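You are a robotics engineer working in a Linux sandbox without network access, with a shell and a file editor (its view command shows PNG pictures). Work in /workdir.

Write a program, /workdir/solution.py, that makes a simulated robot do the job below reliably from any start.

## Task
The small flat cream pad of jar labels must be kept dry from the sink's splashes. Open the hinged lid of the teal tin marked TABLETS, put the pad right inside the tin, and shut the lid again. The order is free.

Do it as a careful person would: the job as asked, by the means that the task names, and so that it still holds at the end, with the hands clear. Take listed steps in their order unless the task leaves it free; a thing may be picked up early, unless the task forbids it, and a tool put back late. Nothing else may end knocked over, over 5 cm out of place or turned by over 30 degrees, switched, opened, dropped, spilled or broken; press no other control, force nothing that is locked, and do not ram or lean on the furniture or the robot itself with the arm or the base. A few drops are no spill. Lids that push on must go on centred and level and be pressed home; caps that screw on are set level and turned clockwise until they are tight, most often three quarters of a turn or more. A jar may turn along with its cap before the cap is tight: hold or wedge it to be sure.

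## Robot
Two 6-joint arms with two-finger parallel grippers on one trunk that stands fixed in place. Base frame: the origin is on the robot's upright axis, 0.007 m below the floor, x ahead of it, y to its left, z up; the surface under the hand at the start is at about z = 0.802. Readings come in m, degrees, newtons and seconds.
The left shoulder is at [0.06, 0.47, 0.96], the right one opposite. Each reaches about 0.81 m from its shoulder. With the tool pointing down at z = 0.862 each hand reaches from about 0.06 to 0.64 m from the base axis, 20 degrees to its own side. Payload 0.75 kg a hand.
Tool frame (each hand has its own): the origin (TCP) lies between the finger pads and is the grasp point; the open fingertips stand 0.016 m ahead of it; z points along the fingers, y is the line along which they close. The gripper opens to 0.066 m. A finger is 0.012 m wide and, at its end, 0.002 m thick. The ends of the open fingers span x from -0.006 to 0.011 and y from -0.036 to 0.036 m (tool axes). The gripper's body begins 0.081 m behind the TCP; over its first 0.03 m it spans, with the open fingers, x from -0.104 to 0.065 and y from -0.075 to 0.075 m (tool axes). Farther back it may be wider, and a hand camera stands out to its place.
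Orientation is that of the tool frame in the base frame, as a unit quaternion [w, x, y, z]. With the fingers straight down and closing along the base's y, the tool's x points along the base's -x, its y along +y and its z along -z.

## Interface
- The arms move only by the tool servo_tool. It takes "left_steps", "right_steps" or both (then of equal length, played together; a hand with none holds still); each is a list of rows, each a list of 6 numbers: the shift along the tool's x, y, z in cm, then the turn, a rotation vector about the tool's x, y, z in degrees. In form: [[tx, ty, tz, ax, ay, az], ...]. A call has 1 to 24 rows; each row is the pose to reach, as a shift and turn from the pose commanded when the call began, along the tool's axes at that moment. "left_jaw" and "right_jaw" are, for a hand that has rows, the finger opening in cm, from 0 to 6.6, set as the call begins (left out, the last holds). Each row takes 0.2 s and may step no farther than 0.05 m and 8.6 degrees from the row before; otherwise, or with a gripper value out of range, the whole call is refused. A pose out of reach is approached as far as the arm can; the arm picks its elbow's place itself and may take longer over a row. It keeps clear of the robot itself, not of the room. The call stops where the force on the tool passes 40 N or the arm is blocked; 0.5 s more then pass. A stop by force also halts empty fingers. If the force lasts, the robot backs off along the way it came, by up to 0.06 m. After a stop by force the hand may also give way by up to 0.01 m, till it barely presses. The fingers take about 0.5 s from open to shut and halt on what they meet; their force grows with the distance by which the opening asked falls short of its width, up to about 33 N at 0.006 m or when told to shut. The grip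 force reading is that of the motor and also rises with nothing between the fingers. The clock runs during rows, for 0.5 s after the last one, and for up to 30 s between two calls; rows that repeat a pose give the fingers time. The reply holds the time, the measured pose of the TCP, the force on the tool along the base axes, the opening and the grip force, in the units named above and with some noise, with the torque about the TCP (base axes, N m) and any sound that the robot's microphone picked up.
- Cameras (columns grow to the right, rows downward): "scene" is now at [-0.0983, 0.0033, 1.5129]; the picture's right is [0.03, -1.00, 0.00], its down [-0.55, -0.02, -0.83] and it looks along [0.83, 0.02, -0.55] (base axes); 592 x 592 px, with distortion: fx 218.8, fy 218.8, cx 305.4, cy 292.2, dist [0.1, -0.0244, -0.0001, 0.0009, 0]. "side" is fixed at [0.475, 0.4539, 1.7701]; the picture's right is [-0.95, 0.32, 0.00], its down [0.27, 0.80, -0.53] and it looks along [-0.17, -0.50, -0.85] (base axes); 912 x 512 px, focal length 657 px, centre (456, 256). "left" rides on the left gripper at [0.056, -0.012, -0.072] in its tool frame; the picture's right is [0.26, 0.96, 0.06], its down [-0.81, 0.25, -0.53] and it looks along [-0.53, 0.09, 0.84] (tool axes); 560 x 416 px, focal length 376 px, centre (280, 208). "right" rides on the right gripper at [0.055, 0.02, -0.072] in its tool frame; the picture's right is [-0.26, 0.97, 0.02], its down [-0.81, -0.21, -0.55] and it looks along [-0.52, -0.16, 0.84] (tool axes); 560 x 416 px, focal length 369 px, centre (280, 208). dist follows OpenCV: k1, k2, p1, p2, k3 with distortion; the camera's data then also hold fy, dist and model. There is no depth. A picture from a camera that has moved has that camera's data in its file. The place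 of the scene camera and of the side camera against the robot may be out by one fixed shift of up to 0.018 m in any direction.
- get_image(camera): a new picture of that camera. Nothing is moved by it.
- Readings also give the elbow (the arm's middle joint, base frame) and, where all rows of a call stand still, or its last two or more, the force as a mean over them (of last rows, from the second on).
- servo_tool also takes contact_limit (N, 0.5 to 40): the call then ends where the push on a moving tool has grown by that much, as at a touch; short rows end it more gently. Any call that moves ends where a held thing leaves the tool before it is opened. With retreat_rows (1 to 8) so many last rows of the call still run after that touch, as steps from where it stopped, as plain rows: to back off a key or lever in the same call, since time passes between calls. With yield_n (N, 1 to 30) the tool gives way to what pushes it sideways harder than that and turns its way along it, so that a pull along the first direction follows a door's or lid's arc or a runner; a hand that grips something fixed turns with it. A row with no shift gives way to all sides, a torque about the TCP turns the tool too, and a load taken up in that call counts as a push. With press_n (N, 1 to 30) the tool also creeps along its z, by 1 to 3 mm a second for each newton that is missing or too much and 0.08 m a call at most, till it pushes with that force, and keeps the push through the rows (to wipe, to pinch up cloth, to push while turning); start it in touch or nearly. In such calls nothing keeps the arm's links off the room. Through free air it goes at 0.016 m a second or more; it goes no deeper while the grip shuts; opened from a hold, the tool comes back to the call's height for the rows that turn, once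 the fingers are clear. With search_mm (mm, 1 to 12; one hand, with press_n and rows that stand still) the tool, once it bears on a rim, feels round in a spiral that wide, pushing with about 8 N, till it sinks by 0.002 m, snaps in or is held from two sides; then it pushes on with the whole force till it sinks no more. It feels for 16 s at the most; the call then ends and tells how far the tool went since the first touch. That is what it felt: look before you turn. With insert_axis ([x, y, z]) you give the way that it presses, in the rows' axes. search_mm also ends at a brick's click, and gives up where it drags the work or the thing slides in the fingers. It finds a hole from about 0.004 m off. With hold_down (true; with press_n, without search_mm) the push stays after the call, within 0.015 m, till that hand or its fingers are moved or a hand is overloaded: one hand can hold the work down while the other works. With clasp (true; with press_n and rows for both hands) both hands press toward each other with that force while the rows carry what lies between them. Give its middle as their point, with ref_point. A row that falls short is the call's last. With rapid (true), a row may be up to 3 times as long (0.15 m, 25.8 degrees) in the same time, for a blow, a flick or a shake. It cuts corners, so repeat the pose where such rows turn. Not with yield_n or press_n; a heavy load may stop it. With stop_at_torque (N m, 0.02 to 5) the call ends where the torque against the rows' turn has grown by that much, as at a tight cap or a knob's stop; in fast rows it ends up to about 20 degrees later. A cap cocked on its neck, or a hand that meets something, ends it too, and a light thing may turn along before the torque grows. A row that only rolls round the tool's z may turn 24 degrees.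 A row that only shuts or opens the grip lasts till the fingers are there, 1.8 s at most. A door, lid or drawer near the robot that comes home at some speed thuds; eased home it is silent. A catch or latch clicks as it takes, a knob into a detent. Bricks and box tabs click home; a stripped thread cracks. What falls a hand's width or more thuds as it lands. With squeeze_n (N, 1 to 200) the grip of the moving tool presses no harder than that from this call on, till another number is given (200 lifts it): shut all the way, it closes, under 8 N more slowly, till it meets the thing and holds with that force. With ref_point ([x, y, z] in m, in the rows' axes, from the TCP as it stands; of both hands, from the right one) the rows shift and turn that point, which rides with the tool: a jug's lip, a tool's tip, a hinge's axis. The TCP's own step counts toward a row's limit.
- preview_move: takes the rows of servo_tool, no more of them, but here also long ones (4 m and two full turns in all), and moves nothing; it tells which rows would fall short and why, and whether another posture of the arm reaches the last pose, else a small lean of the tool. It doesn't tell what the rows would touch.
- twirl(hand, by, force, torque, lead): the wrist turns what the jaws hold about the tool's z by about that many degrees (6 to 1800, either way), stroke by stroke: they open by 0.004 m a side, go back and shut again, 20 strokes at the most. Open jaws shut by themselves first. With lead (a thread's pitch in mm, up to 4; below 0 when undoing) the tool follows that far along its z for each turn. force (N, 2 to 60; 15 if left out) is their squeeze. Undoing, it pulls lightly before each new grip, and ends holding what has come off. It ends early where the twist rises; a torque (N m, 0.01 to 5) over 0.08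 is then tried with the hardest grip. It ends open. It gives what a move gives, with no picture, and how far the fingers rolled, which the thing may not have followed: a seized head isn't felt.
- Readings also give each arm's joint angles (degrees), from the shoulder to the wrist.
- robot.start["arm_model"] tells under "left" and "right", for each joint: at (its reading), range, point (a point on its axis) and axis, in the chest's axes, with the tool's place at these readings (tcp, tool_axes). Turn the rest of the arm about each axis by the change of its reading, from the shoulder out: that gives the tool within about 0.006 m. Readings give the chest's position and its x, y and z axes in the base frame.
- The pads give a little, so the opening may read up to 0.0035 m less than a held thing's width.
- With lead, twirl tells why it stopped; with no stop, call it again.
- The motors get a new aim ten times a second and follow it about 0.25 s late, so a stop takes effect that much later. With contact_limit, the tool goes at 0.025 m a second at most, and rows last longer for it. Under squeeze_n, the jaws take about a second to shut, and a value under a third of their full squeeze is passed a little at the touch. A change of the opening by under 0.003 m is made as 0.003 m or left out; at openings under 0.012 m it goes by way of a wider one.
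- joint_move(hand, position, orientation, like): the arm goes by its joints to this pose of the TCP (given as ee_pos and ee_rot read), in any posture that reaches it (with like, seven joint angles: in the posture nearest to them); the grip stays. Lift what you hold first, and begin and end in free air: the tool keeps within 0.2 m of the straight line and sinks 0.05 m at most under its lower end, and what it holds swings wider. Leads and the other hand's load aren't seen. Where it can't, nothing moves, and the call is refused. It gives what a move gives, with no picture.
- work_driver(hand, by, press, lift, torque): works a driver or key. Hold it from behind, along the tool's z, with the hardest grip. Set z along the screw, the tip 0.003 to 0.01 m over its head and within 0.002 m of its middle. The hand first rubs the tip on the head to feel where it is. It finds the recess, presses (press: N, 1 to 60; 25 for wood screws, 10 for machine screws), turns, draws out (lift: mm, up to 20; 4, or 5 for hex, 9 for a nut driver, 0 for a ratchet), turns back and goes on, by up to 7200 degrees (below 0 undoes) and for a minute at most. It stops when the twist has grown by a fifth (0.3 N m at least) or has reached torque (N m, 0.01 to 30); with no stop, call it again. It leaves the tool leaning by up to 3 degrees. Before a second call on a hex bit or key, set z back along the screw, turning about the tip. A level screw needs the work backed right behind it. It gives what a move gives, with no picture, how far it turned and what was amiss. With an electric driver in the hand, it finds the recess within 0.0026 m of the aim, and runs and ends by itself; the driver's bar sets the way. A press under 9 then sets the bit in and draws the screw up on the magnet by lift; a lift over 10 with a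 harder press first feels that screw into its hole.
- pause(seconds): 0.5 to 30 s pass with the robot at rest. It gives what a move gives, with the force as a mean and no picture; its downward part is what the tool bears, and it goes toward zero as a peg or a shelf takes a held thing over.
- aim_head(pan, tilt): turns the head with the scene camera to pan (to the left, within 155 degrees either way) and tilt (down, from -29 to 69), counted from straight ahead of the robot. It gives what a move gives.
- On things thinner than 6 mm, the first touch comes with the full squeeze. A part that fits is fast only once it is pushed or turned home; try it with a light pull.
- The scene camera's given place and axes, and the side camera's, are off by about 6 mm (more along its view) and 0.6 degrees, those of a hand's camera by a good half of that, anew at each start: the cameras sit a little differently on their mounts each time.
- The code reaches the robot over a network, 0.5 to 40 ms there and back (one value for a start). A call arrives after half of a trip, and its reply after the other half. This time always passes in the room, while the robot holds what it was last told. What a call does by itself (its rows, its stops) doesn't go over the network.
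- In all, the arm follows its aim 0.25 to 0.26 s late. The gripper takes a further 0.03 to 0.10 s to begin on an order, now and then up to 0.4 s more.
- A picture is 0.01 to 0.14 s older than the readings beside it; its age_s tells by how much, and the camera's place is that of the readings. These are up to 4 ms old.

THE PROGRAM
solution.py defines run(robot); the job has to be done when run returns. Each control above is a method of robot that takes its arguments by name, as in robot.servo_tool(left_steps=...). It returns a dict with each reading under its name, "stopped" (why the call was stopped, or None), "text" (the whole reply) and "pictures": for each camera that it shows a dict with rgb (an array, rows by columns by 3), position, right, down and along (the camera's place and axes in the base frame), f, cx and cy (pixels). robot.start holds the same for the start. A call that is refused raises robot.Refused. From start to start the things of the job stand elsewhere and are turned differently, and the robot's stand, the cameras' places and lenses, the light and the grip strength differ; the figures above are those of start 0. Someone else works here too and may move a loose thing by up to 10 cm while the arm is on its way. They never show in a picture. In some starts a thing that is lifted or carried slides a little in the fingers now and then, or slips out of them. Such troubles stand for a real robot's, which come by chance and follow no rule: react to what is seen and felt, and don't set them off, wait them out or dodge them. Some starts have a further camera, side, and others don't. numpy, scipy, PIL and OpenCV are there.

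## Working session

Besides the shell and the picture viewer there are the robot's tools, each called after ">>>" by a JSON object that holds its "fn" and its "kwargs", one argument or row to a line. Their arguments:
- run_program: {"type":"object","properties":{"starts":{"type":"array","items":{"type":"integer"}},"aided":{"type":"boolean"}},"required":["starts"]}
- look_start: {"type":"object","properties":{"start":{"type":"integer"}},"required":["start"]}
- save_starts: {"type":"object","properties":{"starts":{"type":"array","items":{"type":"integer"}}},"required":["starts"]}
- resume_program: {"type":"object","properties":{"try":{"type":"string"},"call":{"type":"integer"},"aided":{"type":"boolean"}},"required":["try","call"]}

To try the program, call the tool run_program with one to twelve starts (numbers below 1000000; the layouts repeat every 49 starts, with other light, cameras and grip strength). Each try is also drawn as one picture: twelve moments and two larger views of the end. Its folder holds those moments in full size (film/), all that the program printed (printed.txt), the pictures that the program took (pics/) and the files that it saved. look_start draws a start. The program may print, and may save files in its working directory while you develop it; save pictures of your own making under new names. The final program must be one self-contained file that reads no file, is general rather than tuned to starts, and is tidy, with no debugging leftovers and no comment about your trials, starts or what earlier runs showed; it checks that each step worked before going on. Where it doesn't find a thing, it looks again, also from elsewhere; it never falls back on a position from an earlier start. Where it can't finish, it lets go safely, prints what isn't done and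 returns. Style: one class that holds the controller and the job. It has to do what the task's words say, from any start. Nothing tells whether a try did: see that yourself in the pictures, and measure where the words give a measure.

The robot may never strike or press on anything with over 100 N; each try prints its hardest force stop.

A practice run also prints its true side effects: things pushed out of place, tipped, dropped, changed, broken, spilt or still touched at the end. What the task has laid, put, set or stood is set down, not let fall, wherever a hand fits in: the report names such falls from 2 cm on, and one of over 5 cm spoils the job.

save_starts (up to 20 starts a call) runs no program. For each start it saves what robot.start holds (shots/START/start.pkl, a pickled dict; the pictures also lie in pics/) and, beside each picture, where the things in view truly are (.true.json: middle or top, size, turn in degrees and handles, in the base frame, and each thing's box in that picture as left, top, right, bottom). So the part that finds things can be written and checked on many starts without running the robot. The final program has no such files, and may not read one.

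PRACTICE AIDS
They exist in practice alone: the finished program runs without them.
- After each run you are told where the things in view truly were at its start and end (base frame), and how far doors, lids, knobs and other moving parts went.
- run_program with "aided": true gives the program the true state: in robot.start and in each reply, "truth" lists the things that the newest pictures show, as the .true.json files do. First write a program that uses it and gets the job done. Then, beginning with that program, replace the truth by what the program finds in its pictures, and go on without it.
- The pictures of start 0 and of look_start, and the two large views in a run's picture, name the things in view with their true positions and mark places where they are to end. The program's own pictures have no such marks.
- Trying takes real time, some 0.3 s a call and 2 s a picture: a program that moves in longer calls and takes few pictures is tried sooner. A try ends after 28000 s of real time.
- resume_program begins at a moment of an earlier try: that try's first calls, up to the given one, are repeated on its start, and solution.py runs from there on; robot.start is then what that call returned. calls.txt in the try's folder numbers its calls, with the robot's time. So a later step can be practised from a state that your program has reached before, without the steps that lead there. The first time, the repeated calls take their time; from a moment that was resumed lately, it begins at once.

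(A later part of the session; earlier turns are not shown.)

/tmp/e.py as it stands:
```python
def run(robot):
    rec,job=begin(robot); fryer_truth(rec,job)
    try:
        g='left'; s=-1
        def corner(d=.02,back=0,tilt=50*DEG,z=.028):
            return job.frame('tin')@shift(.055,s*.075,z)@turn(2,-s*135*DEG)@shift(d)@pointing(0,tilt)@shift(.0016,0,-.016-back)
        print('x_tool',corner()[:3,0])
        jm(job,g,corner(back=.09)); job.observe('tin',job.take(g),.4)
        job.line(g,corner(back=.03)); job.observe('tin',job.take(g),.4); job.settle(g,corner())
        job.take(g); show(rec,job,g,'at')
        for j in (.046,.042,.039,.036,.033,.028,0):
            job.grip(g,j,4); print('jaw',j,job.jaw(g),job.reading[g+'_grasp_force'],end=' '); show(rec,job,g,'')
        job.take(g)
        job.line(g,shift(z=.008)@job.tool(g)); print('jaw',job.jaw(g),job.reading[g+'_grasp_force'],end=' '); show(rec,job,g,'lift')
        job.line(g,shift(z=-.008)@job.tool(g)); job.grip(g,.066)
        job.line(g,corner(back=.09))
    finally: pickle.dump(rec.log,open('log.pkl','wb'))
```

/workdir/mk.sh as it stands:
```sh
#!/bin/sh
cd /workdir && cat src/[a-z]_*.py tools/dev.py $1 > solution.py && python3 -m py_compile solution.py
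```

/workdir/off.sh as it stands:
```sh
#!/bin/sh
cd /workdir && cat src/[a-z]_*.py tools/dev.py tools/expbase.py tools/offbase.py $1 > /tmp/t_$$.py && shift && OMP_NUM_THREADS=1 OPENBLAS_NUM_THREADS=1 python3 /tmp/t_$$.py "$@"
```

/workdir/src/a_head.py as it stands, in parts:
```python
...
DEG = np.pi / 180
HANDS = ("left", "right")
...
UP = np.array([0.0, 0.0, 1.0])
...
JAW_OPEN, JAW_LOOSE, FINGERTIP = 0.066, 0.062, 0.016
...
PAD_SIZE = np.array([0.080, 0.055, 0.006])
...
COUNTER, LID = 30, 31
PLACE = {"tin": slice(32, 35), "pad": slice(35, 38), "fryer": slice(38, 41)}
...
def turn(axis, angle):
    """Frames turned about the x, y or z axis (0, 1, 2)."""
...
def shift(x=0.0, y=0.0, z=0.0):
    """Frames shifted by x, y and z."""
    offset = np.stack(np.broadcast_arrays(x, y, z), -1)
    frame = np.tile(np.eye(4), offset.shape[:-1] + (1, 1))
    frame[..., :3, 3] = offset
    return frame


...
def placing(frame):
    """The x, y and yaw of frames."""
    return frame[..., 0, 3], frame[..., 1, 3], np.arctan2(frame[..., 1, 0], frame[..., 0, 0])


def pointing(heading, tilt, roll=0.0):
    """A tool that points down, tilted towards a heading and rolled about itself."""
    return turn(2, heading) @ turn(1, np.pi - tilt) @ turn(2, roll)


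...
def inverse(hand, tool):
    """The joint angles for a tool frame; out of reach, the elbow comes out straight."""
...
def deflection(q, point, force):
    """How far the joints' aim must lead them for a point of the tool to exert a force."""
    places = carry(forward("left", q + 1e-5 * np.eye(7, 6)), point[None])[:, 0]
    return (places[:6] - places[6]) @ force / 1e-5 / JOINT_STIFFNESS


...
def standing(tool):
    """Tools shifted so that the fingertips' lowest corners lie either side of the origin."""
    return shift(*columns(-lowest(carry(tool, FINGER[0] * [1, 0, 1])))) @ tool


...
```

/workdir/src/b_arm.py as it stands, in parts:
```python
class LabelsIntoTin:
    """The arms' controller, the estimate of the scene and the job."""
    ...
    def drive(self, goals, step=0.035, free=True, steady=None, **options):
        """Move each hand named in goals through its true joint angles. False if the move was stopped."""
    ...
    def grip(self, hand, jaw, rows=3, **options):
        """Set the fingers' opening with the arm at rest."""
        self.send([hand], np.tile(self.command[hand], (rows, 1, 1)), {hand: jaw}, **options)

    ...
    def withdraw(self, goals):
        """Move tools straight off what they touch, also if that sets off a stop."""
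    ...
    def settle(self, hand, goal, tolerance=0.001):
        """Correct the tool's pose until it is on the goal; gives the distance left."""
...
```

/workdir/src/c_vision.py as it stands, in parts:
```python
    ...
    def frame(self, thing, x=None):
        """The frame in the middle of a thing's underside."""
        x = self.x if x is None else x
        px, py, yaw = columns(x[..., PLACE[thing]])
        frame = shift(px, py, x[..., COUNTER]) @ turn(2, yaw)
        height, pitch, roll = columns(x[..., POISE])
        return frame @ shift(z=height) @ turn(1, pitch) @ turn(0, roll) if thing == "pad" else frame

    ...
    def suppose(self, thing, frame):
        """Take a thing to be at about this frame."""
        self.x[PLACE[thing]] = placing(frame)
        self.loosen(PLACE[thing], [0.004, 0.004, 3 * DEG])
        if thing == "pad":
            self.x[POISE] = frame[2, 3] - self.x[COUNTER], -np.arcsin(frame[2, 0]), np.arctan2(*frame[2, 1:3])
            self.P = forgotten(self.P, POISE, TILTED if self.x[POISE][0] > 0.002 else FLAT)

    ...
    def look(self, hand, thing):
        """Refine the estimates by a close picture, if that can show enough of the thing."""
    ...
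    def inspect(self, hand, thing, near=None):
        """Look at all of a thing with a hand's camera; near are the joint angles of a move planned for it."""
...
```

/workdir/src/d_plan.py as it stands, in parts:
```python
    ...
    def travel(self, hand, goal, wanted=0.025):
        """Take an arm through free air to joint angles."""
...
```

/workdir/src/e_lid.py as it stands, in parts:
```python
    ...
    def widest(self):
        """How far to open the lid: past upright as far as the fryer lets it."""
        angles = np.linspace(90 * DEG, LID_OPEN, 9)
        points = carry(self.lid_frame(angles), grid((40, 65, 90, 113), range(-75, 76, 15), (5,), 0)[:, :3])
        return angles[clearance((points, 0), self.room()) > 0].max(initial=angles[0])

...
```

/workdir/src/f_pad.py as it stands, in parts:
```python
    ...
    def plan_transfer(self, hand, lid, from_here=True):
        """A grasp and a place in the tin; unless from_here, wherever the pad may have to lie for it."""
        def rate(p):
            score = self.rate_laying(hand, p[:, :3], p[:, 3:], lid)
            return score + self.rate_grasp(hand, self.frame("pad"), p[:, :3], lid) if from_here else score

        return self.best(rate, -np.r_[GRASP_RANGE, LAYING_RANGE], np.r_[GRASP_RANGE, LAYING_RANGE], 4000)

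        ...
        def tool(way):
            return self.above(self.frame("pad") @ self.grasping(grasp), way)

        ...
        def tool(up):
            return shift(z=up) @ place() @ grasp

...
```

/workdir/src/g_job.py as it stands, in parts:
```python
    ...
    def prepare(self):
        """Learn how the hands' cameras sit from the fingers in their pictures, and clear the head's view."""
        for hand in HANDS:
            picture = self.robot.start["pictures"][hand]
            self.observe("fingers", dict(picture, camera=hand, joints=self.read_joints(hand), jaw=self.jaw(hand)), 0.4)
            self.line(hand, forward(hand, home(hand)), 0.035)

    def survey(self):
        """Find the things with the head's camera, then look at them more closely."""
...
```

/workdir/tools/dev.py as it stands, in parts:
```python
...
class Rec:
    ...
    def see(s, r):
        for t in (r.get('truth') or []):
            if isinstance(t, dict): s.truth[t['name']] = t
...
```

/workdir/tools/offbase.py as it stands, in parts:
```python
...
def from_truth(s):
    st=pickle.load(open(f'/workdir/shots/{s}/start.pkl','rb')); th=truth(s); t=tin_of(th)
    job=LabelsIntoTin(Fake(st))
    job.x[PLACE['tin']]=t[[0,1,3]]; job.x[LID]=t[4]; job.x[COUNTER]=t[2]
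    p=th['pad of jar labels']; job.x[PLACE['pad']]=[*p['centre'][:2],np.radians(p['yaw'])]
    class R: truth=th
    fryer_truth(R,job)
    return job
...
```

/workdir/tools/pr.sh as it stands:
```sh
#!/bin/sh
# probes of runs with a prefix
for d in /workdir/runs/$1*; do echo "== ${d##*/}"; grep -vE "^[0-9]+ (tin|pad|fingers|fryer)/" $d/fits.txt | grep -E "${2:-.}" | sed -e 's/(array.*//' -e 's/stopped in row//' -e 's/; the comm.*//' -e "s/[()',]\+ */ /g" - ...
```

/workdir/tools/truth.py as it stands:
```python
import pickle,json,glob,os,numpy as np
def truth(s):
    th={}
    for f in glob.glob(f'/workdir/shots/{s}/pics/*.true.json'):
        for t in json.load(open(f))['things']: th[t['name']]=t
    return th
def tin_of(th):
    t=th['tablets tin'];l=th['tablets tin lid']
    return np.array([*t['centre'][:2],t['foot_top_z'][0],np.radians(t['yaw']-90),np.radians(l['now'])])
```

>>> {"fn": "run_program", "kwargs": {
  "starts": [6,8,10,13],
  "aided": true
}}

```text
start 6: the program ran to its end; ended at 340 s after 219 calls; force stops 0; side effects: none; picture: runs/048_start6/film.png
truly, at the start (base frame, m): tablets tin lid middle [0.455, 0.043, 0.961], turned to -0.0 degrees (shut 0.0, open 100.0); pad of jar labels middle [0.489, 0.196, 0.91], turned -87.0 degrees; tablets tin middle [0.454, 0.043, 0.932], turned 111.0 degrees; right fryer dial middle [0.612, 0.129, 1.154], turned to 0.0 degrees (shut 0.0, open 240.0); left fryer dial middle [0.598, 0.304, 1.154], turned to 0.0 degrees (shut 0.0, open 240.0); right fryer drawer middle [0.654, 0.133, 0.984], slid to 0.0 (shut 0.0, open 0.2)
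truly, at the end (base frame, m): tablets tin lid middle [0.455, 0.043, 0.961], turned to -0.0 degrees (shut 0.0, open 100.0); pad of jar labels middle [0.455, 0.052, 0.929], turned 20.0 degrees; tablets tin middle [0.454, 0.042, 0.932], turned 108.0 degrees; left fryer dial middle [0.598, 0.304, 1.154], turned to 0.0 degrees (shut 0.0, open 240.0)
truly, parts that move: tablets tin lid turns from 0 (shut) to 100 (open) degrees: -0 at the start, -0 to 97.9 on the way, -0 at the end; right fryer dial turns from 0 (shut) to 240 (open) degrees: 0 at the start, 0 to 0 on the way, 0 at the end; left fryer dial turns from 0 (shut) to 240 (open) degrees: 0 at the start, 0 to 0 on the way, 0 at the end; right fryer drawer slides from 0 (shut) to 200 (open) mm: 0 at the start, 0 to 0 on the way, 0 at the end; left fryer drawer slides from 0 (shut) to 200 (open) mm: 0 at the start, 0 to 0 on the way, 0 at the end; dishwasher door turns from 0 (shut) to 88 (open) degrees: -0 at the start, -0 to -0 on the way, -0 at the end
Trouble: no hand can release the catch.
Trouble: no hand can put the pad into the tin.

start 8: the program ran to its end; ended at 428 s after 229 calls; force stops 1, the hardest at 40 N; side effects: none; picture: runs/048_start8/film.png
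truly, at the start (base frame, m): tablets tin lid middle [0.517, -0.067, 0.968], turned to -0.0 degrees (shut 0.0, open 100.0); pad of jar labels middle [0.524, 0.116, 0.918], turned -106.0 degrees; tablets tin middle [0.516, -0.066, 0.94], turned 54.0 degrees
truly, at the end (base frame, m): tablets tin lid middle [0.439, -0.031, 1.022], turned to 98.6 degrees (shut 0.0, open 100.0); pad of jar labels middle [0.608, 0.1, 0.918], turned -104.0 degrees; tablets tin middle [0.499, -0.064, 0.94], turned 61.0 degrees
truly, parts that move: tablets tin lid turns from 0 (shut) to 100 (open) degrees: -0 at the start, -0 to 98.6 on the way, 98.6 at the end; right fryer dial turns from 0 (shut) to 240 (open) degrees: 0 at the start, 0 to 0 on the way, 0 at the end; right fryer drawer slides from 0 (shut) to 200 (open) mm: -0 at the start, -0 to -0 on the way, 0 at the end; left fryer dial turns from 0 (shut) to 240 (open) degrees: 0 at the start, 0 to 0 on the way, 0 at the end; left fryer drawer slides from 0 (shut) to 200 (open) mm: 0 at the start, 0 to 0 on the way, 0 at the end
Trouble: the pad isn't where it was seen.
Trouble: no hand can put the pad into the tin.
Trouble: no hand can put the pad into the tin.
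Trouble: no hand can put the pad into the tin.
Trouble: no hand can put the pad into the tin.
Trouble: no hand can put the pad into the tin.
Trouble: no hand can put the pad into the tin.
Trouble: no hand can put the pad into the tin.
Not done: the pad isn't in the tin.

start 10: the program ran to its end; ended at 435 s after 286 calls; force stops 0; side effects: none; picture: runs/048_start10/film.png
truly, at the start (base frame, m): tablets tin lid middle [0.49, -0.015, 0.959], turned to -0.0 degrees (shut 0.0, open 100.0); pad of jar labels middle [0.391, 0.134, 0.908], turned 28.0 degrees; tablets tin middle [0.49, -0.016, 0.93], turned -176.0 degrees; left fryer dial middle [0.597, 0.242, 1.153], turned to 0.0 degrees (shut 0.0, open 240.0); right fryer dial middle [0.596, 0.067, 1.153], turned to 0.0 degrees (shut 0.0, open 240.0)
truly, at the end (base frame, m): tablets tin lid middle [0.481, -0.016, 0.959], turned to -0.0 degrees (shut 0.0, open 100.0); pad of jar labels middle [0.463, -0.016, 0.927], turned -32.0 degrees; tablets tin middle [0.481, -0.017, 0.93], turned 178.0 degrees; left fryer dial middle [0.597, 0.242, 1.153], turned to 0.0 degrees (shut 0.0, open 240.0)
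truly, parts that move: tablets tin lid turns from 0 (shut) to 100 (open) degrees: -0 at the start, -0 to 98.4 on the way, -0 at the end; left fryer dial turns from 0 (shut) to 240 (open) degrees: 0 at the start, 0 to 0 on the way, 0 at the end; right fryer dial turns from 0 (shut) to 240 (open) degrees: 0 at the start, 0 to 0 on the way, 0 at the end; right fryer drawer slides from 0 (shut) to 200 (open) mm: 0 at the start, 0 to 0 on the way, 0 at the end; left fryer drawer slides from 0 (shut) to 200 (open) mm: 0 at the start, 0 to 0 on the way, 0 at the end; dishwasher door turns from 0 (shut) to 88 (open) degrees: -0 at the start, -0 to -0 on the way, -0 at the end
Trouble: the pad isn't where it was seen.

start 13: the program ran to its end; ended at 203 s after 116 calls; force stops 0; side effects: none; picture: runs/048_start13/film.png
truly, at the start (base frame, m): tablets tin lid middle [0.416, -0.039, 0.96], turned to -0.0 degrees (shut 0.0, open 100.0); pad of jar labels middle [0.415, 0.239, 0.91], turned 21.0 degrees; tablets tin middle [0.416, -0.04, 0.932], turned 172.0 degrees; right fryer dial middle [0.632, 0.032, 1.154], turned to 0.0 degrees (shut 0.0, open 240.0); left fryer dial middle [0.647, 0.206, 1.154], turned to 0.0 degrees (shut 0.0, open 240.0); washing-up bowl middle [0.495, -0.717, 0.871], turned -95.0 degrees
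truly, at the end (base frame, m): tablets tin lid middle [0.417, -0.037, 0.96], turned to -0.0 degrees (shut 0.0, open 100.0); pad of jar labels middle [0.412, -0.036, 0.929], turned -99.0 degrees; tablets tin middle [0.417, -0.038, 0.932], turned 172.0 degrees
truly, parts that move: tablets tin lid turns from 0 (shut) to 100 (open) degrees: -0 at the start, -0 to 99.4 on the way, -0 at the end; right fryer dial turns from 0 (shut) to 240 (open) degrees: 0 at the start, 0 to 0 on the way, 0 at the end; left fryer dial turns from 0 (shut) to 240 (open) degrees: 0 at the start, 0 to 0 on the way, 0 at the end; right fryer drawer slides from 0 (shut) to 200 (open) mm: 0 at the start, 0 to 0 on the way, 0 at the end; left fryer drawer slides from 0 (shut) to 200 (open) mm: 0 at the start, 0 to 0 on the way, 0 at the end; dishwasher door turns from 0 (shut) to 88 (open) degrees: -0 at the start, -0 to -0 on the way, -0 at the end
```

```bash
cd /workdir && tools/pr.sh 048_start6; tools/pr.sh 048_start8 | head -70
```

```text
== 048_start6
8 inside False [129. 175. 6.]
8 release the catch left [-40 -130] 
8 TROUBLE no hand can release the catch
16 inside False [133. 174. 6.]
16 drag -1 0.62 { left : array [ 1. 0.35 -1.3 0.7 -1. 0. ] right : array [ 1. 0.35 -1. 0.7 1. 0. ] }
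32 dragged l -1 2 1 F 3 4 10 w 65.9 r -5 -0 -2 F 5 -6 8 w 65.9 | tin [0.454 0.044 0.932] 111.0 0 lid -0.0
34 dragged l -2 2 -2 F 11 -11 -1 w 65.9 r -6 1 -2 F 17 -0 -2 w 65.9 | tin [0.454 0.044 0.932] 111.0 0 lid -0.0
36 dragged l -5 3 0 F -7 18 -4 w 65.9 r -3 -3 -3 F -21 -17 -4 w 65.9 | tin [0.425 0.046 0.932] 32.0 0 lid -0.0
39 drag -1 1.0 { left : array [ 2. 0.27 -1.6 0.9 -1. 0. ] right : array [ 2. 0.27 -1.6 0.7 -1. 0. ] }
53 dragged l -2 4 2 F -23 -6 -1 w 65.9 r -0 -2 1 F 9 1 5 w 65.9 | tin [0.42 0.049 0.932] 35.0 0 lid -0.0
55 dragged l -2 6 2 F -20 -4 2 w 65.9 r -0 -1 1 F 11 -21 -2 w 65.9 | tin [0.42 0.05 0.932] 35.0 0 lid -0.0
57 dragged l -3 6 1 F -24 1 -1 w 65.9 r -7 -1 2 F 0 17 -1 w 65.9 | tin [0.427 -0.004 0.932] 1.0 0 lid -0.0
60 release the catch right [-149 -4] 
80 hold 0.4 l 5 -4 1 F -17 -10 -2 w 15.8 | tin [0.424 -0.01 0.932] 5.0 0 lid -0.0
82 hold 0.7 l 5 -5 1 F -11 4 7 w 16.2 | tin [0.424 -0.01 0.932] 5.0 0 lid -0.0
84 hold 1 l 6 -5 0 F -21 -2 8 w 16.9 | tin [0.424 -0.01 0.932] 5.0 0 lid -0.0
86 hold 1 l 6 -5 0 F -12 6 12 w 16.9 | tin [0.424 -0.01 0.932] 5.0 0 lid -0.0
91 lift 0.012 r 2 -1 0 F -2 2 -16 w 65.9 l 0 1 0 F -12 6 13 w 16.9 | tin [0.424 -0.01 0.932] 5.0 0 lid 0.1
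93 lift 0.02 r 2 -1 8 F -2 3 -13 w 65.9 l 0 1 1 F -15 6 16 w 17.6 | tin [0.424 -0.01 0.932] 5.0 0 lid 3.9
95 lift 0.028 r 1 -2 22 F -2 0 -14 w 65.9 l 0 1 2 F -15 4 15 w 17.3 | tin [0.424 -0.01 0.932] 5.0 0 lid 9.9
98 STOP 3 left hand : the held thing left the tool
106 drag -2 0.69 { left : array [ 2. 0.27 -1.3 0.7 -1. 0. ] right : array [ 2. 0.27 -1.6 1.1 1. 0. ] }
118 dragged l -1 -2 3 F -5 2 9 w 65.9 r 1 -0 2 F 10 -9 2 w 65.9 | tin [0.424 -0.01 0.932] 5.0 0 lid 8.5
120 dragged l -0 -2 3 F -17 -5 4 w 65.9 r 1 0 1 F 14 -8 3 w 65.9 | tin [0.424 -0.01 0.932] 5.0 0 lid 8.5
123 dragged l -4 3 2 F -19 -17 -3 w 65.9 r 2 -2 1 F 13 -12 -0 w 65.9 | tin [0.43 0.041 0.932] 71.0 0 lid 7.9
126 drag 0 1.0 { left : array [ 1. 0.35 -1.6 0.7 -1. 0. ] right : array [ 1. 0.35 -1. 0.7 1. 0. ] }
139 dragged l -0 2 4 F 3 8 8 w 65.9 r -3 -2 5 F -0 -8 9 w 65.9 | tin [0.43 0.046 0.932] 69.0 0 lid 5.5
141 dragged l 1 2 3 F -19 14 1 w 65.9 r -3 -2 5 F -2 -24 2 w 65.9 | tin [0.431 0.046 0.932] 69.0 0 lid 5.4
143 dragged l 4 4 2 F -27 13 -1 w 65.9 r -3 -3 5 F -3 -26 1 w 65.9 | tin [0.456 0.043 0.932] 110.0 0 lid 4.9
146 relay -22 -21 left [ 0.0924 -0.0662 -0.001 -0.1747 0.0345 3.1416]
146 swing the lid left [-4 -7] 
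157 swung l 1 1 -1 F 11 -13 0 w 65.9 | tin [0.454 0.043 0.932] 109.0 0 lid 97.8
160 put the pad into the tin left [-25 -139] 
160 TROUBLE no hand can put the pad into the tin
169 inside False [117. 183. 6.]
169 relay -18 -23 left [ 0.5112 -0.0483 -0.0015 -0.1774 0.0416 1.9398]
169 put the pad into the tin left [-18 -142] 
180 down l 0 -1 -0 F -1 -1 8 w 65.9 | tin [0.454 0.043 0.932] 109.0 0 lid 97.9
182 grip l 1 -0 -0 F -1 2 6 w 54.4 | tin [0.454 0.043 0.932] 109.0 0 lid 97.9
189 lay l -2 -2 -1 F 4 -6 7 w 54.4 | tin [0.454 0.043 0.932] 109.0 0 lid 97.9
195 inside True [43. 38. 39.]
195 swing the lid left [0 0] 
204 swung l -1 -1 1 F -0 -3 7 w 65.9 | tin [0.454 0.043 0.932] 109.0 0 lid 3.2
207 press the lid left [-2 -6] 
212 heard: click
213 5 l 1 1 2 F 1 -1 14 w 0.0 | tin [0.454 0.042 0.932] 108.0 0 lid 0.2
220 calls 548 s cpu 71
== 048_start8
9 inside False [141. 196. 6.]
9 release the catch right [-130 -8] 
25 hold 0.4 l 2 -1 2 F 5 -3 8 w 15.3 | tin [0.517 -0.067 0.94] 55.0 0 lid -0.0
27 hold 0.7 l 2 -1 1 F -6 -3 13 w 16.4 | tin [0.517 -0.067 0.94] 55.0 0 lid -0.0
29 hold 1 l 1 -1 -0 F -11 -3 19 w 17.2 | tin [0.517 -0.067 0.94] 55.0 0 lid -0.0
31 hold 1 l 1 -1 -0 F -11 -1 20 w 17.2 | tin [0.517 -0.067 0.94] 55.0 0 lid -0.0
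38 lift 0.012 r 1 -0 -2 F 0 -2 -17 w 66.0 l 1 6 -0 F -14 1 22 w 17.0 | tin [0.517 -0.067 0.94] 55.0 0 lid 0.1
40 lift 0.02 r 1 -1 -1 F 0 -0 -18 w 66.0 l 1 6 -0 F -14 0 24 w 16.9 | tin [0.517 -0.067 0.94] 55.0 0 lid 0.1
42 lift 0.028 r 1 -1 2 F 1 1 -20 w 66.0 l 1 6 -0 F -14 -0 23 w 16.6 | tin [0.518 -0.067 0.942] 55.0 2 lid 0.1
44 lift 0.036 r 1 0 7 F 2 4 -20 w 66.0 l 1 6 0 F -14 0 22 w 16.9 | tin [0.519 -0.068 0.944] 55.0 4 lid 0.1
54 drag -4 1.0 { left : array [ 2. 0.35 -0.7 1.1 1. 0. ] right : array [ 2. 0.35 -1.3 0.7 1. 0. ] }
69 dragged l -2 1 3 F -10 1 5 w 66.0 r -2 -2 4 F 16 8 10 w 66.0 | tin [0.521 -0.065 0.94] 58.0 0 lid -0.0
71 dragged l -2 1 -1 F -26 11 2 w 66.0 r -2 -1 3 F 15 6 9 w 66.0 | tin [0.521 -0.065 0.94] 58.0 0 lid -0.0
74 dragged l 1 6 -2 F -23 24 1 w 66.0 r -4 0 2 F 13 6 2 w 66.0 | tin [0.48 -0.176 0.94] -4.0 0 lid -0.0
77 release the catch right [-129 -9] 
93 hold 0.4 l 3 -1 2 F -15 -5 1 w 15.3 | tin [0.477 -0.18 0.94] -2.0 0 lid -0.0
95 hold 0.7 l 4 -2 1 F -22 -4 5 w 15.7 | tin [0.477 -0.18 0.94] -2.0 0 lid -0.0
96 STOP 3 left hand : the force on the tool passed its limit a [-4.4 7.1 -0.2] [1.9 -0.3 0.8]
97 hold 1 l 3 -1 1 F -7 -5 -0 w 14.4 | tin [0.477 -0.18 0.94] -2.0 0 lid -0.0
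99 hold 1 l 4 -5 0 F -1 12 8 w 16.3 | tin [0.478 -0.18 0.94] -2.0 0 lid -0.0
104 lift 0.012 r 0 -0 8 F -1 -4 -11 w 66.0 l 1 -3 1 F -11 6 8 w 16.0 | tin [0.478 -0.18 0.94] -2.0 0 lid 4.8
106 lift 0.02 r 0 -1 17 F -0 -4 -12 w 66.0 l 1 -3 2 F -13 4 7 w 15.7 | tin [0.478 -0.18 0.94] -2.0 0 lid 8.4
108 STOP 6 left hand : the held thing left the tool
116 drag -4 1.0 { left : array [ 2. 0.35 -0.7 1.1 1. 0. ] right : array [ 2. 0.35 -1.3 0.7 1. 0. ] }
131 dragged l -3 -5 -3 F 1 4 5 w 66.0 r 0 0 4 F 7 2 9 w 66.0 | tin [0.478 -0.18 0.94] -2.0 0 lid 8.4
133 dragged l -4 -8 2 F 18 13 -2 w 66.0 r -2 3 4 F 16 -14 -3 w 66.0 | tin [0.48 -0.177 0.94] -1.0 0 lid 8.3
136 dragged l -3 -9 0 F -19 -16 3 w 66.0 r -10 -1 7 F 14 -17 -4 w 66.0 | tin [0.502 -0.064 0.94] 63.0 0 lid 7.3
141 relay -21 -23 left [ 0.4525 -0.8983 0.0109 -0.1599 0.0868 3.1416]
141 swing the lid right [-4 0] 
153 swung r -0 -1 -0 F 10 15 2 w 66.0 | tin [0.499 -0.064 0.94] 61.0 0 lid 98.3
156 put the pad into the tin left [-21 -42] 
164 TROUBLE the pad isn t where it was seen
173 inside False [ 55. 242. 6.]
173 relay -129 -146 left [-0.9912 -0.5292 0.0006 -0.166 0.1377 2.0783]
173 put the pad into the tin right [-145 -128] 
173 TROUBLE no hand can put the pad into the tin
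182 inside False [ 53. 243. 6.]
182 relay -129 -132 left [ 1. -0.7836 0.0032 -0.225 0.0431 -2.7604]
182 put the pad into the tin right [-145 -128] 
182 TROUBLE no hand can put the pad into the tin
191 inside False [ 52. 243. 6.]
191 relay -128 -146 left [-0.5239 -0.5159 -0.0005 -0.1656 0.1326 3.0494]
191 put the pad into the tin right [-145 -128] 
191 TROUBLE no hand can put the pad into the tin
200 inside False [ 52. 243. 6.]
200 relay -128 -146 left [-0.5408 -0.5063 -0.0009 -0.1664 0.1412 3.05 ]
200 put the pad into the tin right [-145 -128] 
200 TROUBLE no hand can put the pad into the tin
209 inside False [ 51. 244. 6.]
209 relay -129 -146 left [-0.2842 -0.5477 0.0012 -0.1686 0.1257 2.1056]
209 put the pad into the tin right [-145 -128] 
209 TROUBLE no hand can put the pad into the tin
218 inside False [ 52. 244. 6.]
218 relay -128 -146 left [-0.4498 -0.5192 0.0013 -0.1723 0.1253 3.0363]
218 put the pad into the tin right [-146 -128] 
218 TROUBLE no hand can put the pad into the tin
227 inside False [ 51. 243. 6.]
227 relay -130 -146 left [-0.085 -0.5255 -0.0014 -0.1688 0.13 2.1309]
227 put the pad into the tin right [-145 -128] 
227 TROUBLE no hand can put the pad into the tin
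230 calls 690 s cpu 110
```

View /workdir/runs/048_start8/film.png

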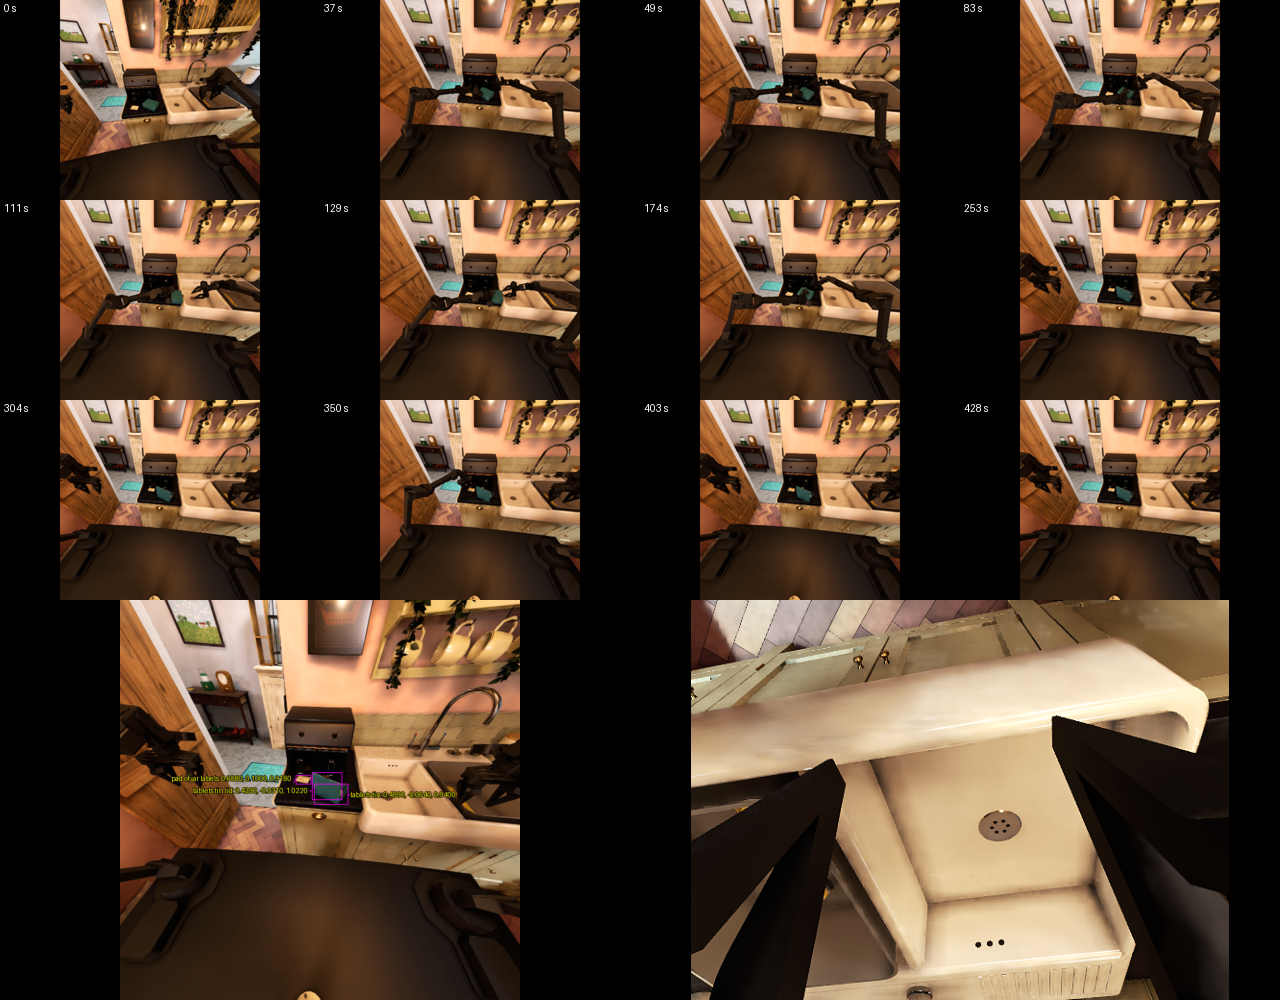

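```bash
cd /workdir && cat tools/expbase.py tools/offbase.py; cat e.py | head -40; cat /tmp/d.py; sed -n 160,176p runs/048_start8/calls.txt | cut -c1-150; grep -E "^(19[0-9]|18[0-9]) " runs/048_start6/fits.txt
```

```text
def begin(robot):
    rec=Rec(robot); job=LabelsIntoTin(rec)
    for h in HANDS:
        job.observe('fingers',dict(robot.start['pictures'][h],camera=h,joints=job.read_joints(h),jaw=job.jaw(h)),.4)
    for h in HANDS:
        job.line(h,shift(.25,.45*SIDE[h],1.16)@pointing(0,0),.035)
    rec.aim_head(pan=5,tilt=45); v=job.take('scene')
    t=rec.tin(); job.x[PLACE['tin']]=t[:3]; job.x[LID]=t[3]; job.x[COUNTER]=t[4]; job.forget(np.r_[PLACE['tin'],LID,COUNTER],[.002,.002,.02,.02,.001])
    job.x[PLACE['pad']]=rec.pad(); job.forget(PLACE['pad'],[.002,.002,.02])
    return rec,job
def show(rec,job,h,tag):
    job.take('scene'); t=rec.truth['tablets tin']; r=job.reading
    print(len(rec.log)-1,tag,'tin',t['centre'],t['yaw'],t.get('tilt'),'lid',rec.truth['tablets tin lid']['now'],'F',r[h+'_force'],r.get('sound') or '')
def jm(job,h,T): 
    q=inverse(h,T); return job.drive({h:[q]})
def jac(h,q):
    T=forward(h,q); J=[]
    for j in range(6):
        U=forward(h,q+1e-6*np.eye(6)[j]); J.append(np.r_[(U-T)[:3,3],Rotation.from_matrix(U[:3,:3]@T[:3,:3].T).as_rotvec()]/1e-6)
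    return np.array(J).T
def fryer_truth(rec,job):
    a,b=(rec.truth.get(n+' fryer dial') for n in ('left','right'))
    if not (a or b): a=dict(centre=[.68,.17])
    a=np.array(a['centre'][:2]) if a else np.array(b['centre'][:2])+[0,.175]; b=np.array(b['centre'][:2]) if b else a-[0,.175]; d=a-b
    job.x[PLACE['fryer']]=[*(a+b)/2,np.arctan2(d[1],d[0])-np.pi/2]
import glob,sys,os
exec(open('/workdir/tools/truth.py').read())
class Fake:
    Refused=Exception
    def __init__(s,st): s.start=st; s.log=[0]
def from_truth(s):
    st=pickle.load(open(f'/workdir/shots/{s}/start.pkl','rb')); th=truth(s); t=tin_of(th)
    job=LabelsIntoTin(Fake(st))
    job.x[PLACE['tin']]=t[[0,1,3]]; job.x[LID]=t[4]; job.x[COUNTER]=t[2]
    p=th['pad of jar labels']; job.x[PLACE['pad']]=[*p['centre'][:2],np.radians(p['yaw'])]
    class R: truth=th
    fryer_truth(R,job)
    return job
def replay(run):
    """Yields (job, view, truth) for each hand picture of a logged run, with the doubt loosened as a run would."""
    L=pickle.load(open(f'/workdir/runs/{run}/log.pkl','rb')); rec=Rec(Fake(L[0])); job=LabelsIntoTin(rec)
    for h in HANDS: job.observe('fingers',dict(L[0]['pictures'][h],camera=h,joints=job.read_joints(h),jaw=job.jaw(h)),.4)
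    first=True
    for i,r in enumerate(L[1:],1):
        rec.see(r); n,k=r['_call']
        if n=='get_image':
            c=k['camera']
            if first:
                first=False; t=rec.tin(); job.x[PLACE['tin']]=t[:3]; job.x[LID]=t[3]; job.x[COUNTER]=t[4]; job.forget(np.r_[PLACE['tin'],LID,COUNTER],[.002,.002,.02,.02,.001]); job.x[PLACE['pad']]=rec.pad(); fryer_truth(rec,job)
            v=dict(r['pictures'][c],camera=c)
            if c in HANDS: v.update(joints=job.read_joints(c),jaw=job.jaw(c))
            yield i,job,v,rec
        elif 'left_ee_pos' in r:
            old={h:job.tool(h) for h in HANDS}; job.reading=r
            for h in HANDS:
                m,t=distance(old[h],job.tool(h))
                if m>.001: job.loosen(OFFSETS[h],JOINT_DRIFT*np.sqrt(min(m+.2*t+.01,.5)))
def sheet(ims,n,scale,out='/workdir/v/a.png'):
    ims=[cv2.resize(im,None,fx=scale,fy=scale,interpolation=cv2.INTER_AREA) for im in ims]
    while len(ims)%n: ims.append(ims[0]*0)
    cv2.imwrite(out,np.vstack([np.hstack(ims[i:i+n]) for i in range(0,len(ims),n)]))
LabelsIntoTin.offline=True

def _forget(job,i,s): job.P=forgotten(job.P,i,s)
LabelsIntoTin.forget=_forget
_drive=LabelsIntoTin.drive
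def drive(job,goals,*a,**k):
    if len(goals)==2 and len(goals['left'])>5:
        for i in range(5):
            _drive(job,{h:g[i:i+1] for h,g in goals.items()},*a,**k)
            job.probe('step',{h:forward(h,g[i]) for h,g in goals.items()})
            if i in(0,1): job.take('left'); job.take('right')
        raise SystemExit
    return _drive(job,goals,*a,**k)
LabelsIntoTin.drive=drive
def work(job):
    job.prepare(); job.survey(); job.stiff=True
    with suppress(SystemExit): job.unlatch()
LabelsIntoTin.work=work
for s in map(int,sys.argv[1:]):
    job=from_truth(s); job.joints=home; t0=time.time(); out=''; T0=job.frame('tin'); F=job.frame('fryer')
    for goal in (shift(*RIM_SPOT)@turn(2,-np.pi/2),np.linalg.inv(F)@T0):
        for k in range(5):
            sc,p,share=job.plan_drag(goal)
            w=job.way(goal); job.suppose('tin',w[round(share*(len(w)-1))])
            out+='m%.0f>%.0f '%(1e3*sc,job.x[PLACE['tin']][2]/DEG)
            if share==1: break
        out+='| '; job.x[LID]=8*DEG
    print(s,'%.0f'%(placing(T0)[2]/DEG),out,'%.0fs'%(time.time()-t0),flush=True)
160 240.5 s servo_tool
161 243.4 s servo_tool
162 243.4 s get_image
163 245.6 s servo_tool
164 245.7 s get_image
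165 246.9 s servo_tool
166 251.9 s servo_tool
167 252.9 s aim_head
168 252.9 s get_image
169 256.2 s servo_tool
170 256.3 s get_image
171 259.2 s servo_tool
172 262.8 s servo_tool
173 262.8 s get_image
174 273.3 s servo_tool
175 276.9 s servo_tool
176 277.9 s aim_head
180 down  l 0,-1,-0 F -1,-1,8 w 65.9 | tin [0.454, 0.043, 0.932] 109.0 0 lid 97.9
182 grip  l 1,-0,-0 F -1,2,6 w 54.4 | tin [0.454, 0.043, 0.932] 109.0 0 lid 97.9
189 lay  l -2,-2,-1 F 4,-6,7 w 54.4 | tin [0.454, 0.043, 0.932] 109.0 0 lid 97.9
194 pad/left [0.98] at 0.454 0.049 -161 z0 0.909 lid 99.0 poise [31.  4. 13.] rel [ 8. -8. 15.]
195 tin/left [0.6, 0.6, 0.6] at 0.452 0.040 17 z0 0.909 lid 98.6 rel [-2. -5. -8.]
195 inside True [43. 38. 39.]
195 swing the lid left [0, 0] (array([-0.5254,  0.1002,  0.0487,  0.0157, -0.4668,  0.766 , -0.0034, -0.0039, -0.0052, -0.0063]),)
197 tin/left [0.93] at 0.451 0.041 18 z0 0.909 lid 98.4 rel [ 3. -1. -3.]
199 tin/left [0.89] at 0.451 0.041 18 z0 0.909 lid 98.4 rel [-0.  2. -3.]
```

```bash
cd /workdir && cat > e.py <<'EOF'
def work(job):
    job.prepare(); job.survey(); hand='left'; rec=job.robot
    def pr(tag,T):
        rec.see(rec.r.get_image(camera='scene')); rec.see(rec.r.get_image(camera='left')); t=rec.truth['pad of jar labels']
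        print(tag,t['centre'],t['yaw'],'want',np.round(placing(T)[:2],3),round(placing(T)[2]/DEG),'F',job.reading['left_force'])
    for tilt,force,goal in ((0.9,4,(0.04,0,0)),(0.3,4,(-0.04,0,0.5)),(0.6,8,(0.0,0.03,-0.5))):
        job.inspect(hand,'pad')
        pad=job.frame('pad'); yaw=placing(pad)[2]
        rel=shift(z=PAD_SIZE[2])@standing(pointing(-0.7-yaw,tilt,0))
        job.travel(hand,inverse(hand,shift(z=.04)@pad@rel)); job.look(hand,'pad'); job.grip(hand,0.035); pad=job.frame('pad')
        job.settle(hand,shift(z=.006)@pad@rel,.002)
        pads=np.array([shift(goal[0]*s,goal[1]*s)@pad@turn(2,goal[2]*s) for s in np.linspace(0,1,6)])
        path=[q+deflection(q,FINGERTIP*UP,-force*UP) for q in inverse(hand,pads@rel)]
        job.drive({hand:path[:1]},.005,free=False); pr('press',pads[0])
        job.drive({hand:path[1:]},.006,free=False); pr('slid',pads[-1]); print('  tool off',np.round((job.tool(hand)-pads[-1]@rel)[:3,3]*1000))
        job.withdraw({hand:shift(z=.04)@job.tool(hand)}); job.grip(hand,JAW_OPEN); job.suppose('pad',pads[-1]); pr('off',pads[-1])
LabelsIntoTin.work=work
EOF
./mk.sh e.py
```

```text
(no output)
```

>>> {"fn": "run_program", "kwargs": {
  "starts": [13],
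  "aided": true
}}

```text
start 13: the program ran to its end; ended at 71 s after 59 calls; force stops 0; side effects: none; picture: runs/049_start13/film.png
truly, at the start (base frame, m): tablets tin lid middle [0.416, -0.039, 0.96], turned to -0.0 degrees (shut 0.0, open 100.0); pad of jar labels middle [0.415, 0.239, 0.91], turned 21.0 degrees; tablets tin middle [0.416, -0.04, 0.932], turned 172.0 degrees; right fryer dial middle [0.632, 0.032, 1.154], turned to 0.0 degrees (shut 0.0, open 240.0); left fryer dial middle [0.647, 0.206, 1.154], turned to 0.0 degrees (shut 0.0, open 240.0); washing-up bowl middle [0.495, -0.717, 0.871], turned -95.0 degrees
truly, at the end (base frame, m): tablets tin lid middle [0.416, -0.039, 0.96], turned to -0.0 degrees (shut 0.0, open 100.0); pad of jar labels middle [0.38, 0.26, 0.91], turned 32.0 degrees; tablets tin middle [0.416, -0.04, 0.932], turned 172.0 degrees; left fryer drawer middle [0.689, 0.203, 0.984], slid to 0.0 (shut 0.0, open 0.2); left fryer dial middle [0.647, 0.206, 1.154], turned to 0.0 degrees (shut 0.0, open 240.0); right fryer drawer middle [0.674, 0.028, 0.984], slid to 0.0 (shut 0.0, open 0.2); right fryer dial middle [0.632, 0.032, 1.154], turned to 0.0 degrees (shut 0.0, open 240.0)
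truly, parts that move: tablets tin lid turns from 0 (shut) to 100 (open) degrees: -0 at the start, -0 to -0 on the way, -0 at the end; right fryer dial turns from 0 (shut) to 240 (open) degrees: 0 at the start, 0 to 0 on the way, 0 at the end; left fryer dial turns from 0 (shut) to 240 (open) degrees: 0 at the start, 0 to 0 on the way, 0 at the end; right fryer drawer slides from 0 (shut) to 200 (open) mm: 0 at the start, 0 to 0 on the way, 0 at the end; left fryer drawer slides from 0 (shut) to 200 (open) mm: 0 at the start, 0 to 0 on the way, 0 at the end
press [0.415, 0.239, 0.91] 21.0 want [0.408 0.236] 21 F [-0.8, -4.5, 8.2]
slid [0.415, 0.239, 0.91] 21.0 want [0.448 0.236] 21 F [-11.0, 2.5, 6.1]
  tool off [-0. -0.  3.]
off [0.415, 0.239, 0.91] 21.0 want [0.448 0.236] 21 F [1.5, -1.1, -5.3]
press [0.415, 0.239, 0.91] 21.0 want [0.407 0.236] 22 F [1.6, -2.5, 15.1]
slid [0.381, 0.239, 0.911] 41.0 want [0.367 0.236] 50 F [11.5, -7.5, -1.3]
  tool off [ 0.  0. -0.]
off [0.38, 0.239, 0.91] 40.0 want [0.367 0.236] 50 F [4.1, -4.3, -3.8]
press [0.381, 0.239, 0.91] 40.0 want [0.372 0.236] 41 F [-2.3, 2.0, 17.5]
slid [0.381, 0.258, 0.91] 32.0 want [0.372 0.266] 12 F [-11.0, -1.7, 6.7]
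  tool off [-1. -4.  1.]
off [0.38, 0.26, 0.91] 32.0 want [0.372 0.266] 12 F [0.1, -1.4, -8.9]
```

```bash
cd /workdir && python3 - <<'EOF'
s=open('e.py').read()
s=s.replace("for tilt,force,goal in ((0.9,4,(0.04,0,0)),(0.3,4,(-0.04,0,0.5)),(0.6,8,(0.0,0.03,-0.5))):\n        job.inspect(hand,'pad')",
"for tilt,head,jaw,force,goal in ((0.8,-.7,.03,8,(0.04,0,0)),(0.8,-.7,0.03,8,(-0.04,0,0)),(0.8,-.7,0,8,(0.04,0,0)),(0.8,-.7,0,8,(-0.04,0,0)),(-.6,2.4,.03,8,(0.04,0,0)),(-.6,2.4,.03,8,(-0.04,0,0)),(0.4,-.7,.03,8,(0.04,0,0)),(0.4,-.7,.03,8,(-0.04,0,0)),(0.6,-.7,.03,14,(0.04,0,0)),(0.6,-.7,.03,14,(-0.04,0,0))):\n        job.inspect(hand,'pad'); print(tilt,jaw,force)")
s=s.replace("-0.7-yaw","head-yaw").replace("job.grip(hand,0.035)","job.grip(hand,jaw)").replace("; pr('off',pads[-1])","")
open('e.py','w').write(s)
EOF
./mk.sh e.py
```

```text
(no output)
```

>>> {"fn": "run_program", "kwargs": {
  "starts": [13],
  "aided": true
}}

```text
start 13: the program ran to its end; ended at 164 s after 156 calls; force stops 0; side effects: none; picture: runs/050_start13/film.png
truly, at the start (base frame, m): tablets tin lid middle [0.416, -0.039, 0.96], turned to -0.0 degrees (shut 0.0, open 100.0); pad of jar labels middle [0.415, 0.239, 0.91], turned 21.0 degrees; tablets tin middle [0.416, -0.04, 0.932], turned 172.0 degrees; right fryer dial middle [0.632, 0.032, 1.154], turned to 0.0 degrees (shut 0.0, open 240.0); left fryer dial middle [0.647, 0.206, 1.154], turned to 0.0 degrees (shut 0.0, open 240.0); washing-up bowl middle [0.495, -0.717, 0.871], turned -95.0 degrees
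truly, at the end (base frame, m): tablets tin lid middle [0.416, -0.039, 0.96], turned to -0.0 degrees (shut 0.0, open 100.0); pad of jar labels middle [0.396, 0.24, 0.91], turned 21.0 degrees; tablets tin middle [0.416, -0.04, 0.932], turned 172.0 degrees; left fryer drawer middle [0.689, 0.203, 0.984], slid to 0.0 (shut 0.0, open 0.2); left fryer dial middle [0.647, 0.206, 1.154], turned to 0.0 degrees (shut 0.0, open 240.0); right fryer drawer middle [0.674, 0.028, 0.984], slid to 0.0 (shut 0.0, open 0.2); right fryer dial middle [0.632, 0.032, 1.154], turned to 0.0 degrees (shut 0.0, open 240.0); air fryer middle [0.774, 0.108, 1.059], turned -95.0 degrees
truly, parts that move: tablets tin lid turns from 0 (shut) to 100 (open) degrees: -0 at the start, -0 to -0 on the way, -0 at the end; right fryer dial turns from 0 (shut) to 240 (open) degrees: 0 at the start, 0 to 0 on the way, 0 at the end; left fryer dial turns from 0 (shut) to 240 (open) degrees: 0 at the start, 0 to 0 on the way, 0 at the end; right fryer drawer slides from 0 (shut) to 200 (open) mm: 0 at the start, 0 to 0 on the way, 0 at the end; left fryer drawer slides from 0 (shut) to 200 (open) mm: 0 at the start, 0 to 0 on the way, 0 at the end
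0.8 0.03 8
press [0.415, 0.239, 0.91] 21.0 want [0.408 0.236] 21 F [-2.2, 0.1, 7.4]
slid [0.452, 0.238, 0.91] 21.0 want [0.448 0.236] 21 F [-14.8, 4.6, 7.5]
  tool off [-2. -3.  1.]
0.8 0.03 8
press [0.453, 0.239, 0.91] 21.0 want [0.446 0.235] 22 F [-1.3, 2.9, 10.7]
slid [0.447, 0.24, 0.91] 21.0 want [0.406 0.235] 22 F [14.7, -4.5, 1.1]
  tool off [ 1.  1. -1.]
0.8 0 8
press [0.445, 0.241, 0.91] 21.0 want [0.426 0.233] 21 F [4.6, 4.0, 8.5]
slid [0.445, 0.241, 0.91] 21.0 want [0.466 0.233] 21 F [-9.9, 4.0, 8.6]
  tool off [ 1. -2.  4.]
0.8 0 8
press [0.444, 0.241, 0.91] 22.0 want [0.427 0.232] 21 F [-3.7, 5.1, 10.6]
slid [0.409, 0.241, 0.91] 22.0 want [0.387 0.232] 21 F [14.4, -5.4, 2.6]
  tool off [ 2.  2. -1.]
-0.6 0.03 8
press [0.407, 0.24, 0.91] 22.0 want [0.389 0.233] 21 F [-2.9, 3.0, 15.5]
slid [0.445, 0.238, 0.91] 22.0 want [0.429 0.233] 21 F [-15.3, 4.2, 10.2]
  tool off [-3. -4.  1.]
-0.6 0.03 8
press [0.445, 0.24, 0.91] 22.0 want [0.428 0.232] 21 F [-3.9, 2.9, 15.8]
slid [0.407, 0.239, 0.91] 22.0 want [0.388 0.232] 21 F [14.8, -5.8, 3.6]
  tool off [ 1.  1. -0.]
0.4 0.03 8
press [0.405, 0.238, 0.91] 22.0 want [0.389 0.231] 21 F [-3.3, 3.2, 18.0]
slid [0.441, 0.235, 0.91] 21.0 want [0.429 0.231] 21 F [-16.3, 6.1, 10.3]
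  tool off [-4. -4.  1.]
0.4 0.03 8
press [0.442, 0.236, 0.91] 21.0 want [0.427 0.229] 21 F [1.7, 0.1, 21.9]
slid [0.404, 0.236, 0.91] 22.0 want [0.387 0.229] 21 F [14.2, -6.6, 6.0]
  tool off [2. 1. 0.]
0.6 0.03 14
press [0.402, 0.236, 0.91] 21.0 want [0.388 0.23 ] 21 F [-0.2, 2.5, 25.9]
slid [0.438, 0.232, 0.91] 21.0 want [0.428 0.23 ] 21 F [-19.0, 6.6, 16.3]
  tool off [-3. -5.  1.]
0.6 0.03 14
press [0.436, 0.235, 0.91] 21.0 want [0.424 0.229] 21 F [0.8, 0.0, 24.1]
slid [0.399, 0.239, 0.91] 21.0 want [0.384 0.229] 21 F [15.6, -4.9, 8.9]
  tool off [2. 4. 0.]
```

```bash
cd /workdir && cat > /tmp/h.py <<'EOF'
for s in map(int,sys.argv[1:]):
    job=from_truth(s); job.joints=home; t0=time.time()
    d=[job.plan_transfer(h,job.widest())[0] for h in HANDS]; t=[job.plan_transfer(h,job.widest(),False)[0] for h in HANDS]
    c=np.linalg.inv(job.frame('fryer'))
    if max(d)<-.006: print(s,'front %.0f'%(job.x[PLACE['tin']][2]/DEG),'tin',np.round(job.x[PLACE['tin']][:2],2),'lid %.0f'%(job.x[LID]/DEG),'direct',np.round(np.array(d)*1e3),'lay',np.round(np.array(t)*1e3),'%.0fs'%(time.time()-t0),flush=True)
EOF
(./off.sh /tmp/h.py $(seq 0 24) > /tmp/o1 &  ./off.sh /tmp/h.py $(seq 25 48) > /tmp/o2; wait); cat /tmp/o1 /tmp/o2
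```

```text
1 front 33 tin [ 0.45 -0.07] lid -0 direct [  -7. -139.] lay [ -7. -14.] 6s
2 front -71 tin [0.37 0.05] lid -0 direct [ -6. -81.] lay [-9. -2.] 7s
3 front -109 tin [ 0.47 -0.06] lid 9 direct [ -11. -126.] lay [-12.  -1.] 6s
5 front 1 tin [ 0.49 -0.15] lid 14 direct [ -16. -132.] lay [-17.  -7.] 6s
6 front 21 tin [0.45 0.04] lid -0 direct [ -19. -144.] lay [ -9. -20.] 5s
7 front -77 tin [ 0.43 -0.07] lid 11 direct [-22.  -7.] lay [-20.  -1.] 8s
8 front -36 tin [ 0.52 -0.07] lid -0 direct [-46. -52.] lay [-21.  -4.] 7s
14 front -66 tin [0.48 0.  ] lid -0 direct [ -20. -129.] lay [-19.  -5.] 5s
20 front -113 tin [ 0.47 -0.04] lid -0 direct [ -15. -126.] lay [-9. -1.] 4s
21 front -227 tin [ 0.38 -0.  ] lid 13 direct [  -7. -129.] lay [-1. -3.] 5s
27 front -19 tin [ 0.53 -0.09] lid -0 direct [ -22. -130.] lay [-20.  -6.] 5s
30 front 7 tin [ 0.37 -0.09] lid 8 direct [-45. -16.] lay [-10.  -3.] 9s
34 front -99 tin [ 0.53 -0.01] lid 0 direct [ -12. -129.] lay [-13.  -3.] 5s
38 front -229 tin [ 0.54 -0.03] lid 14 direct [-61. -14.] lay [-11.  -5.] 5s
40 front -175 tin [ 0.52 -0.07] lid 12 direct [ -11. -126.] lay [-13.  -2.] 5s
42 front -156 tin [0.52 0.05] lid -0 direct [ -21. -128.] lay [-4. -3.] 5s
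45 front -152 tin [ 0.48 -0.  ] lid 6 direct [ -22. -127.] lay [-3. -2.] 5s
47 front -35 tin [ 0.45 -0.09] lid -0 direct [ -20. -127.] lay [-20.  -2.] 7s
```

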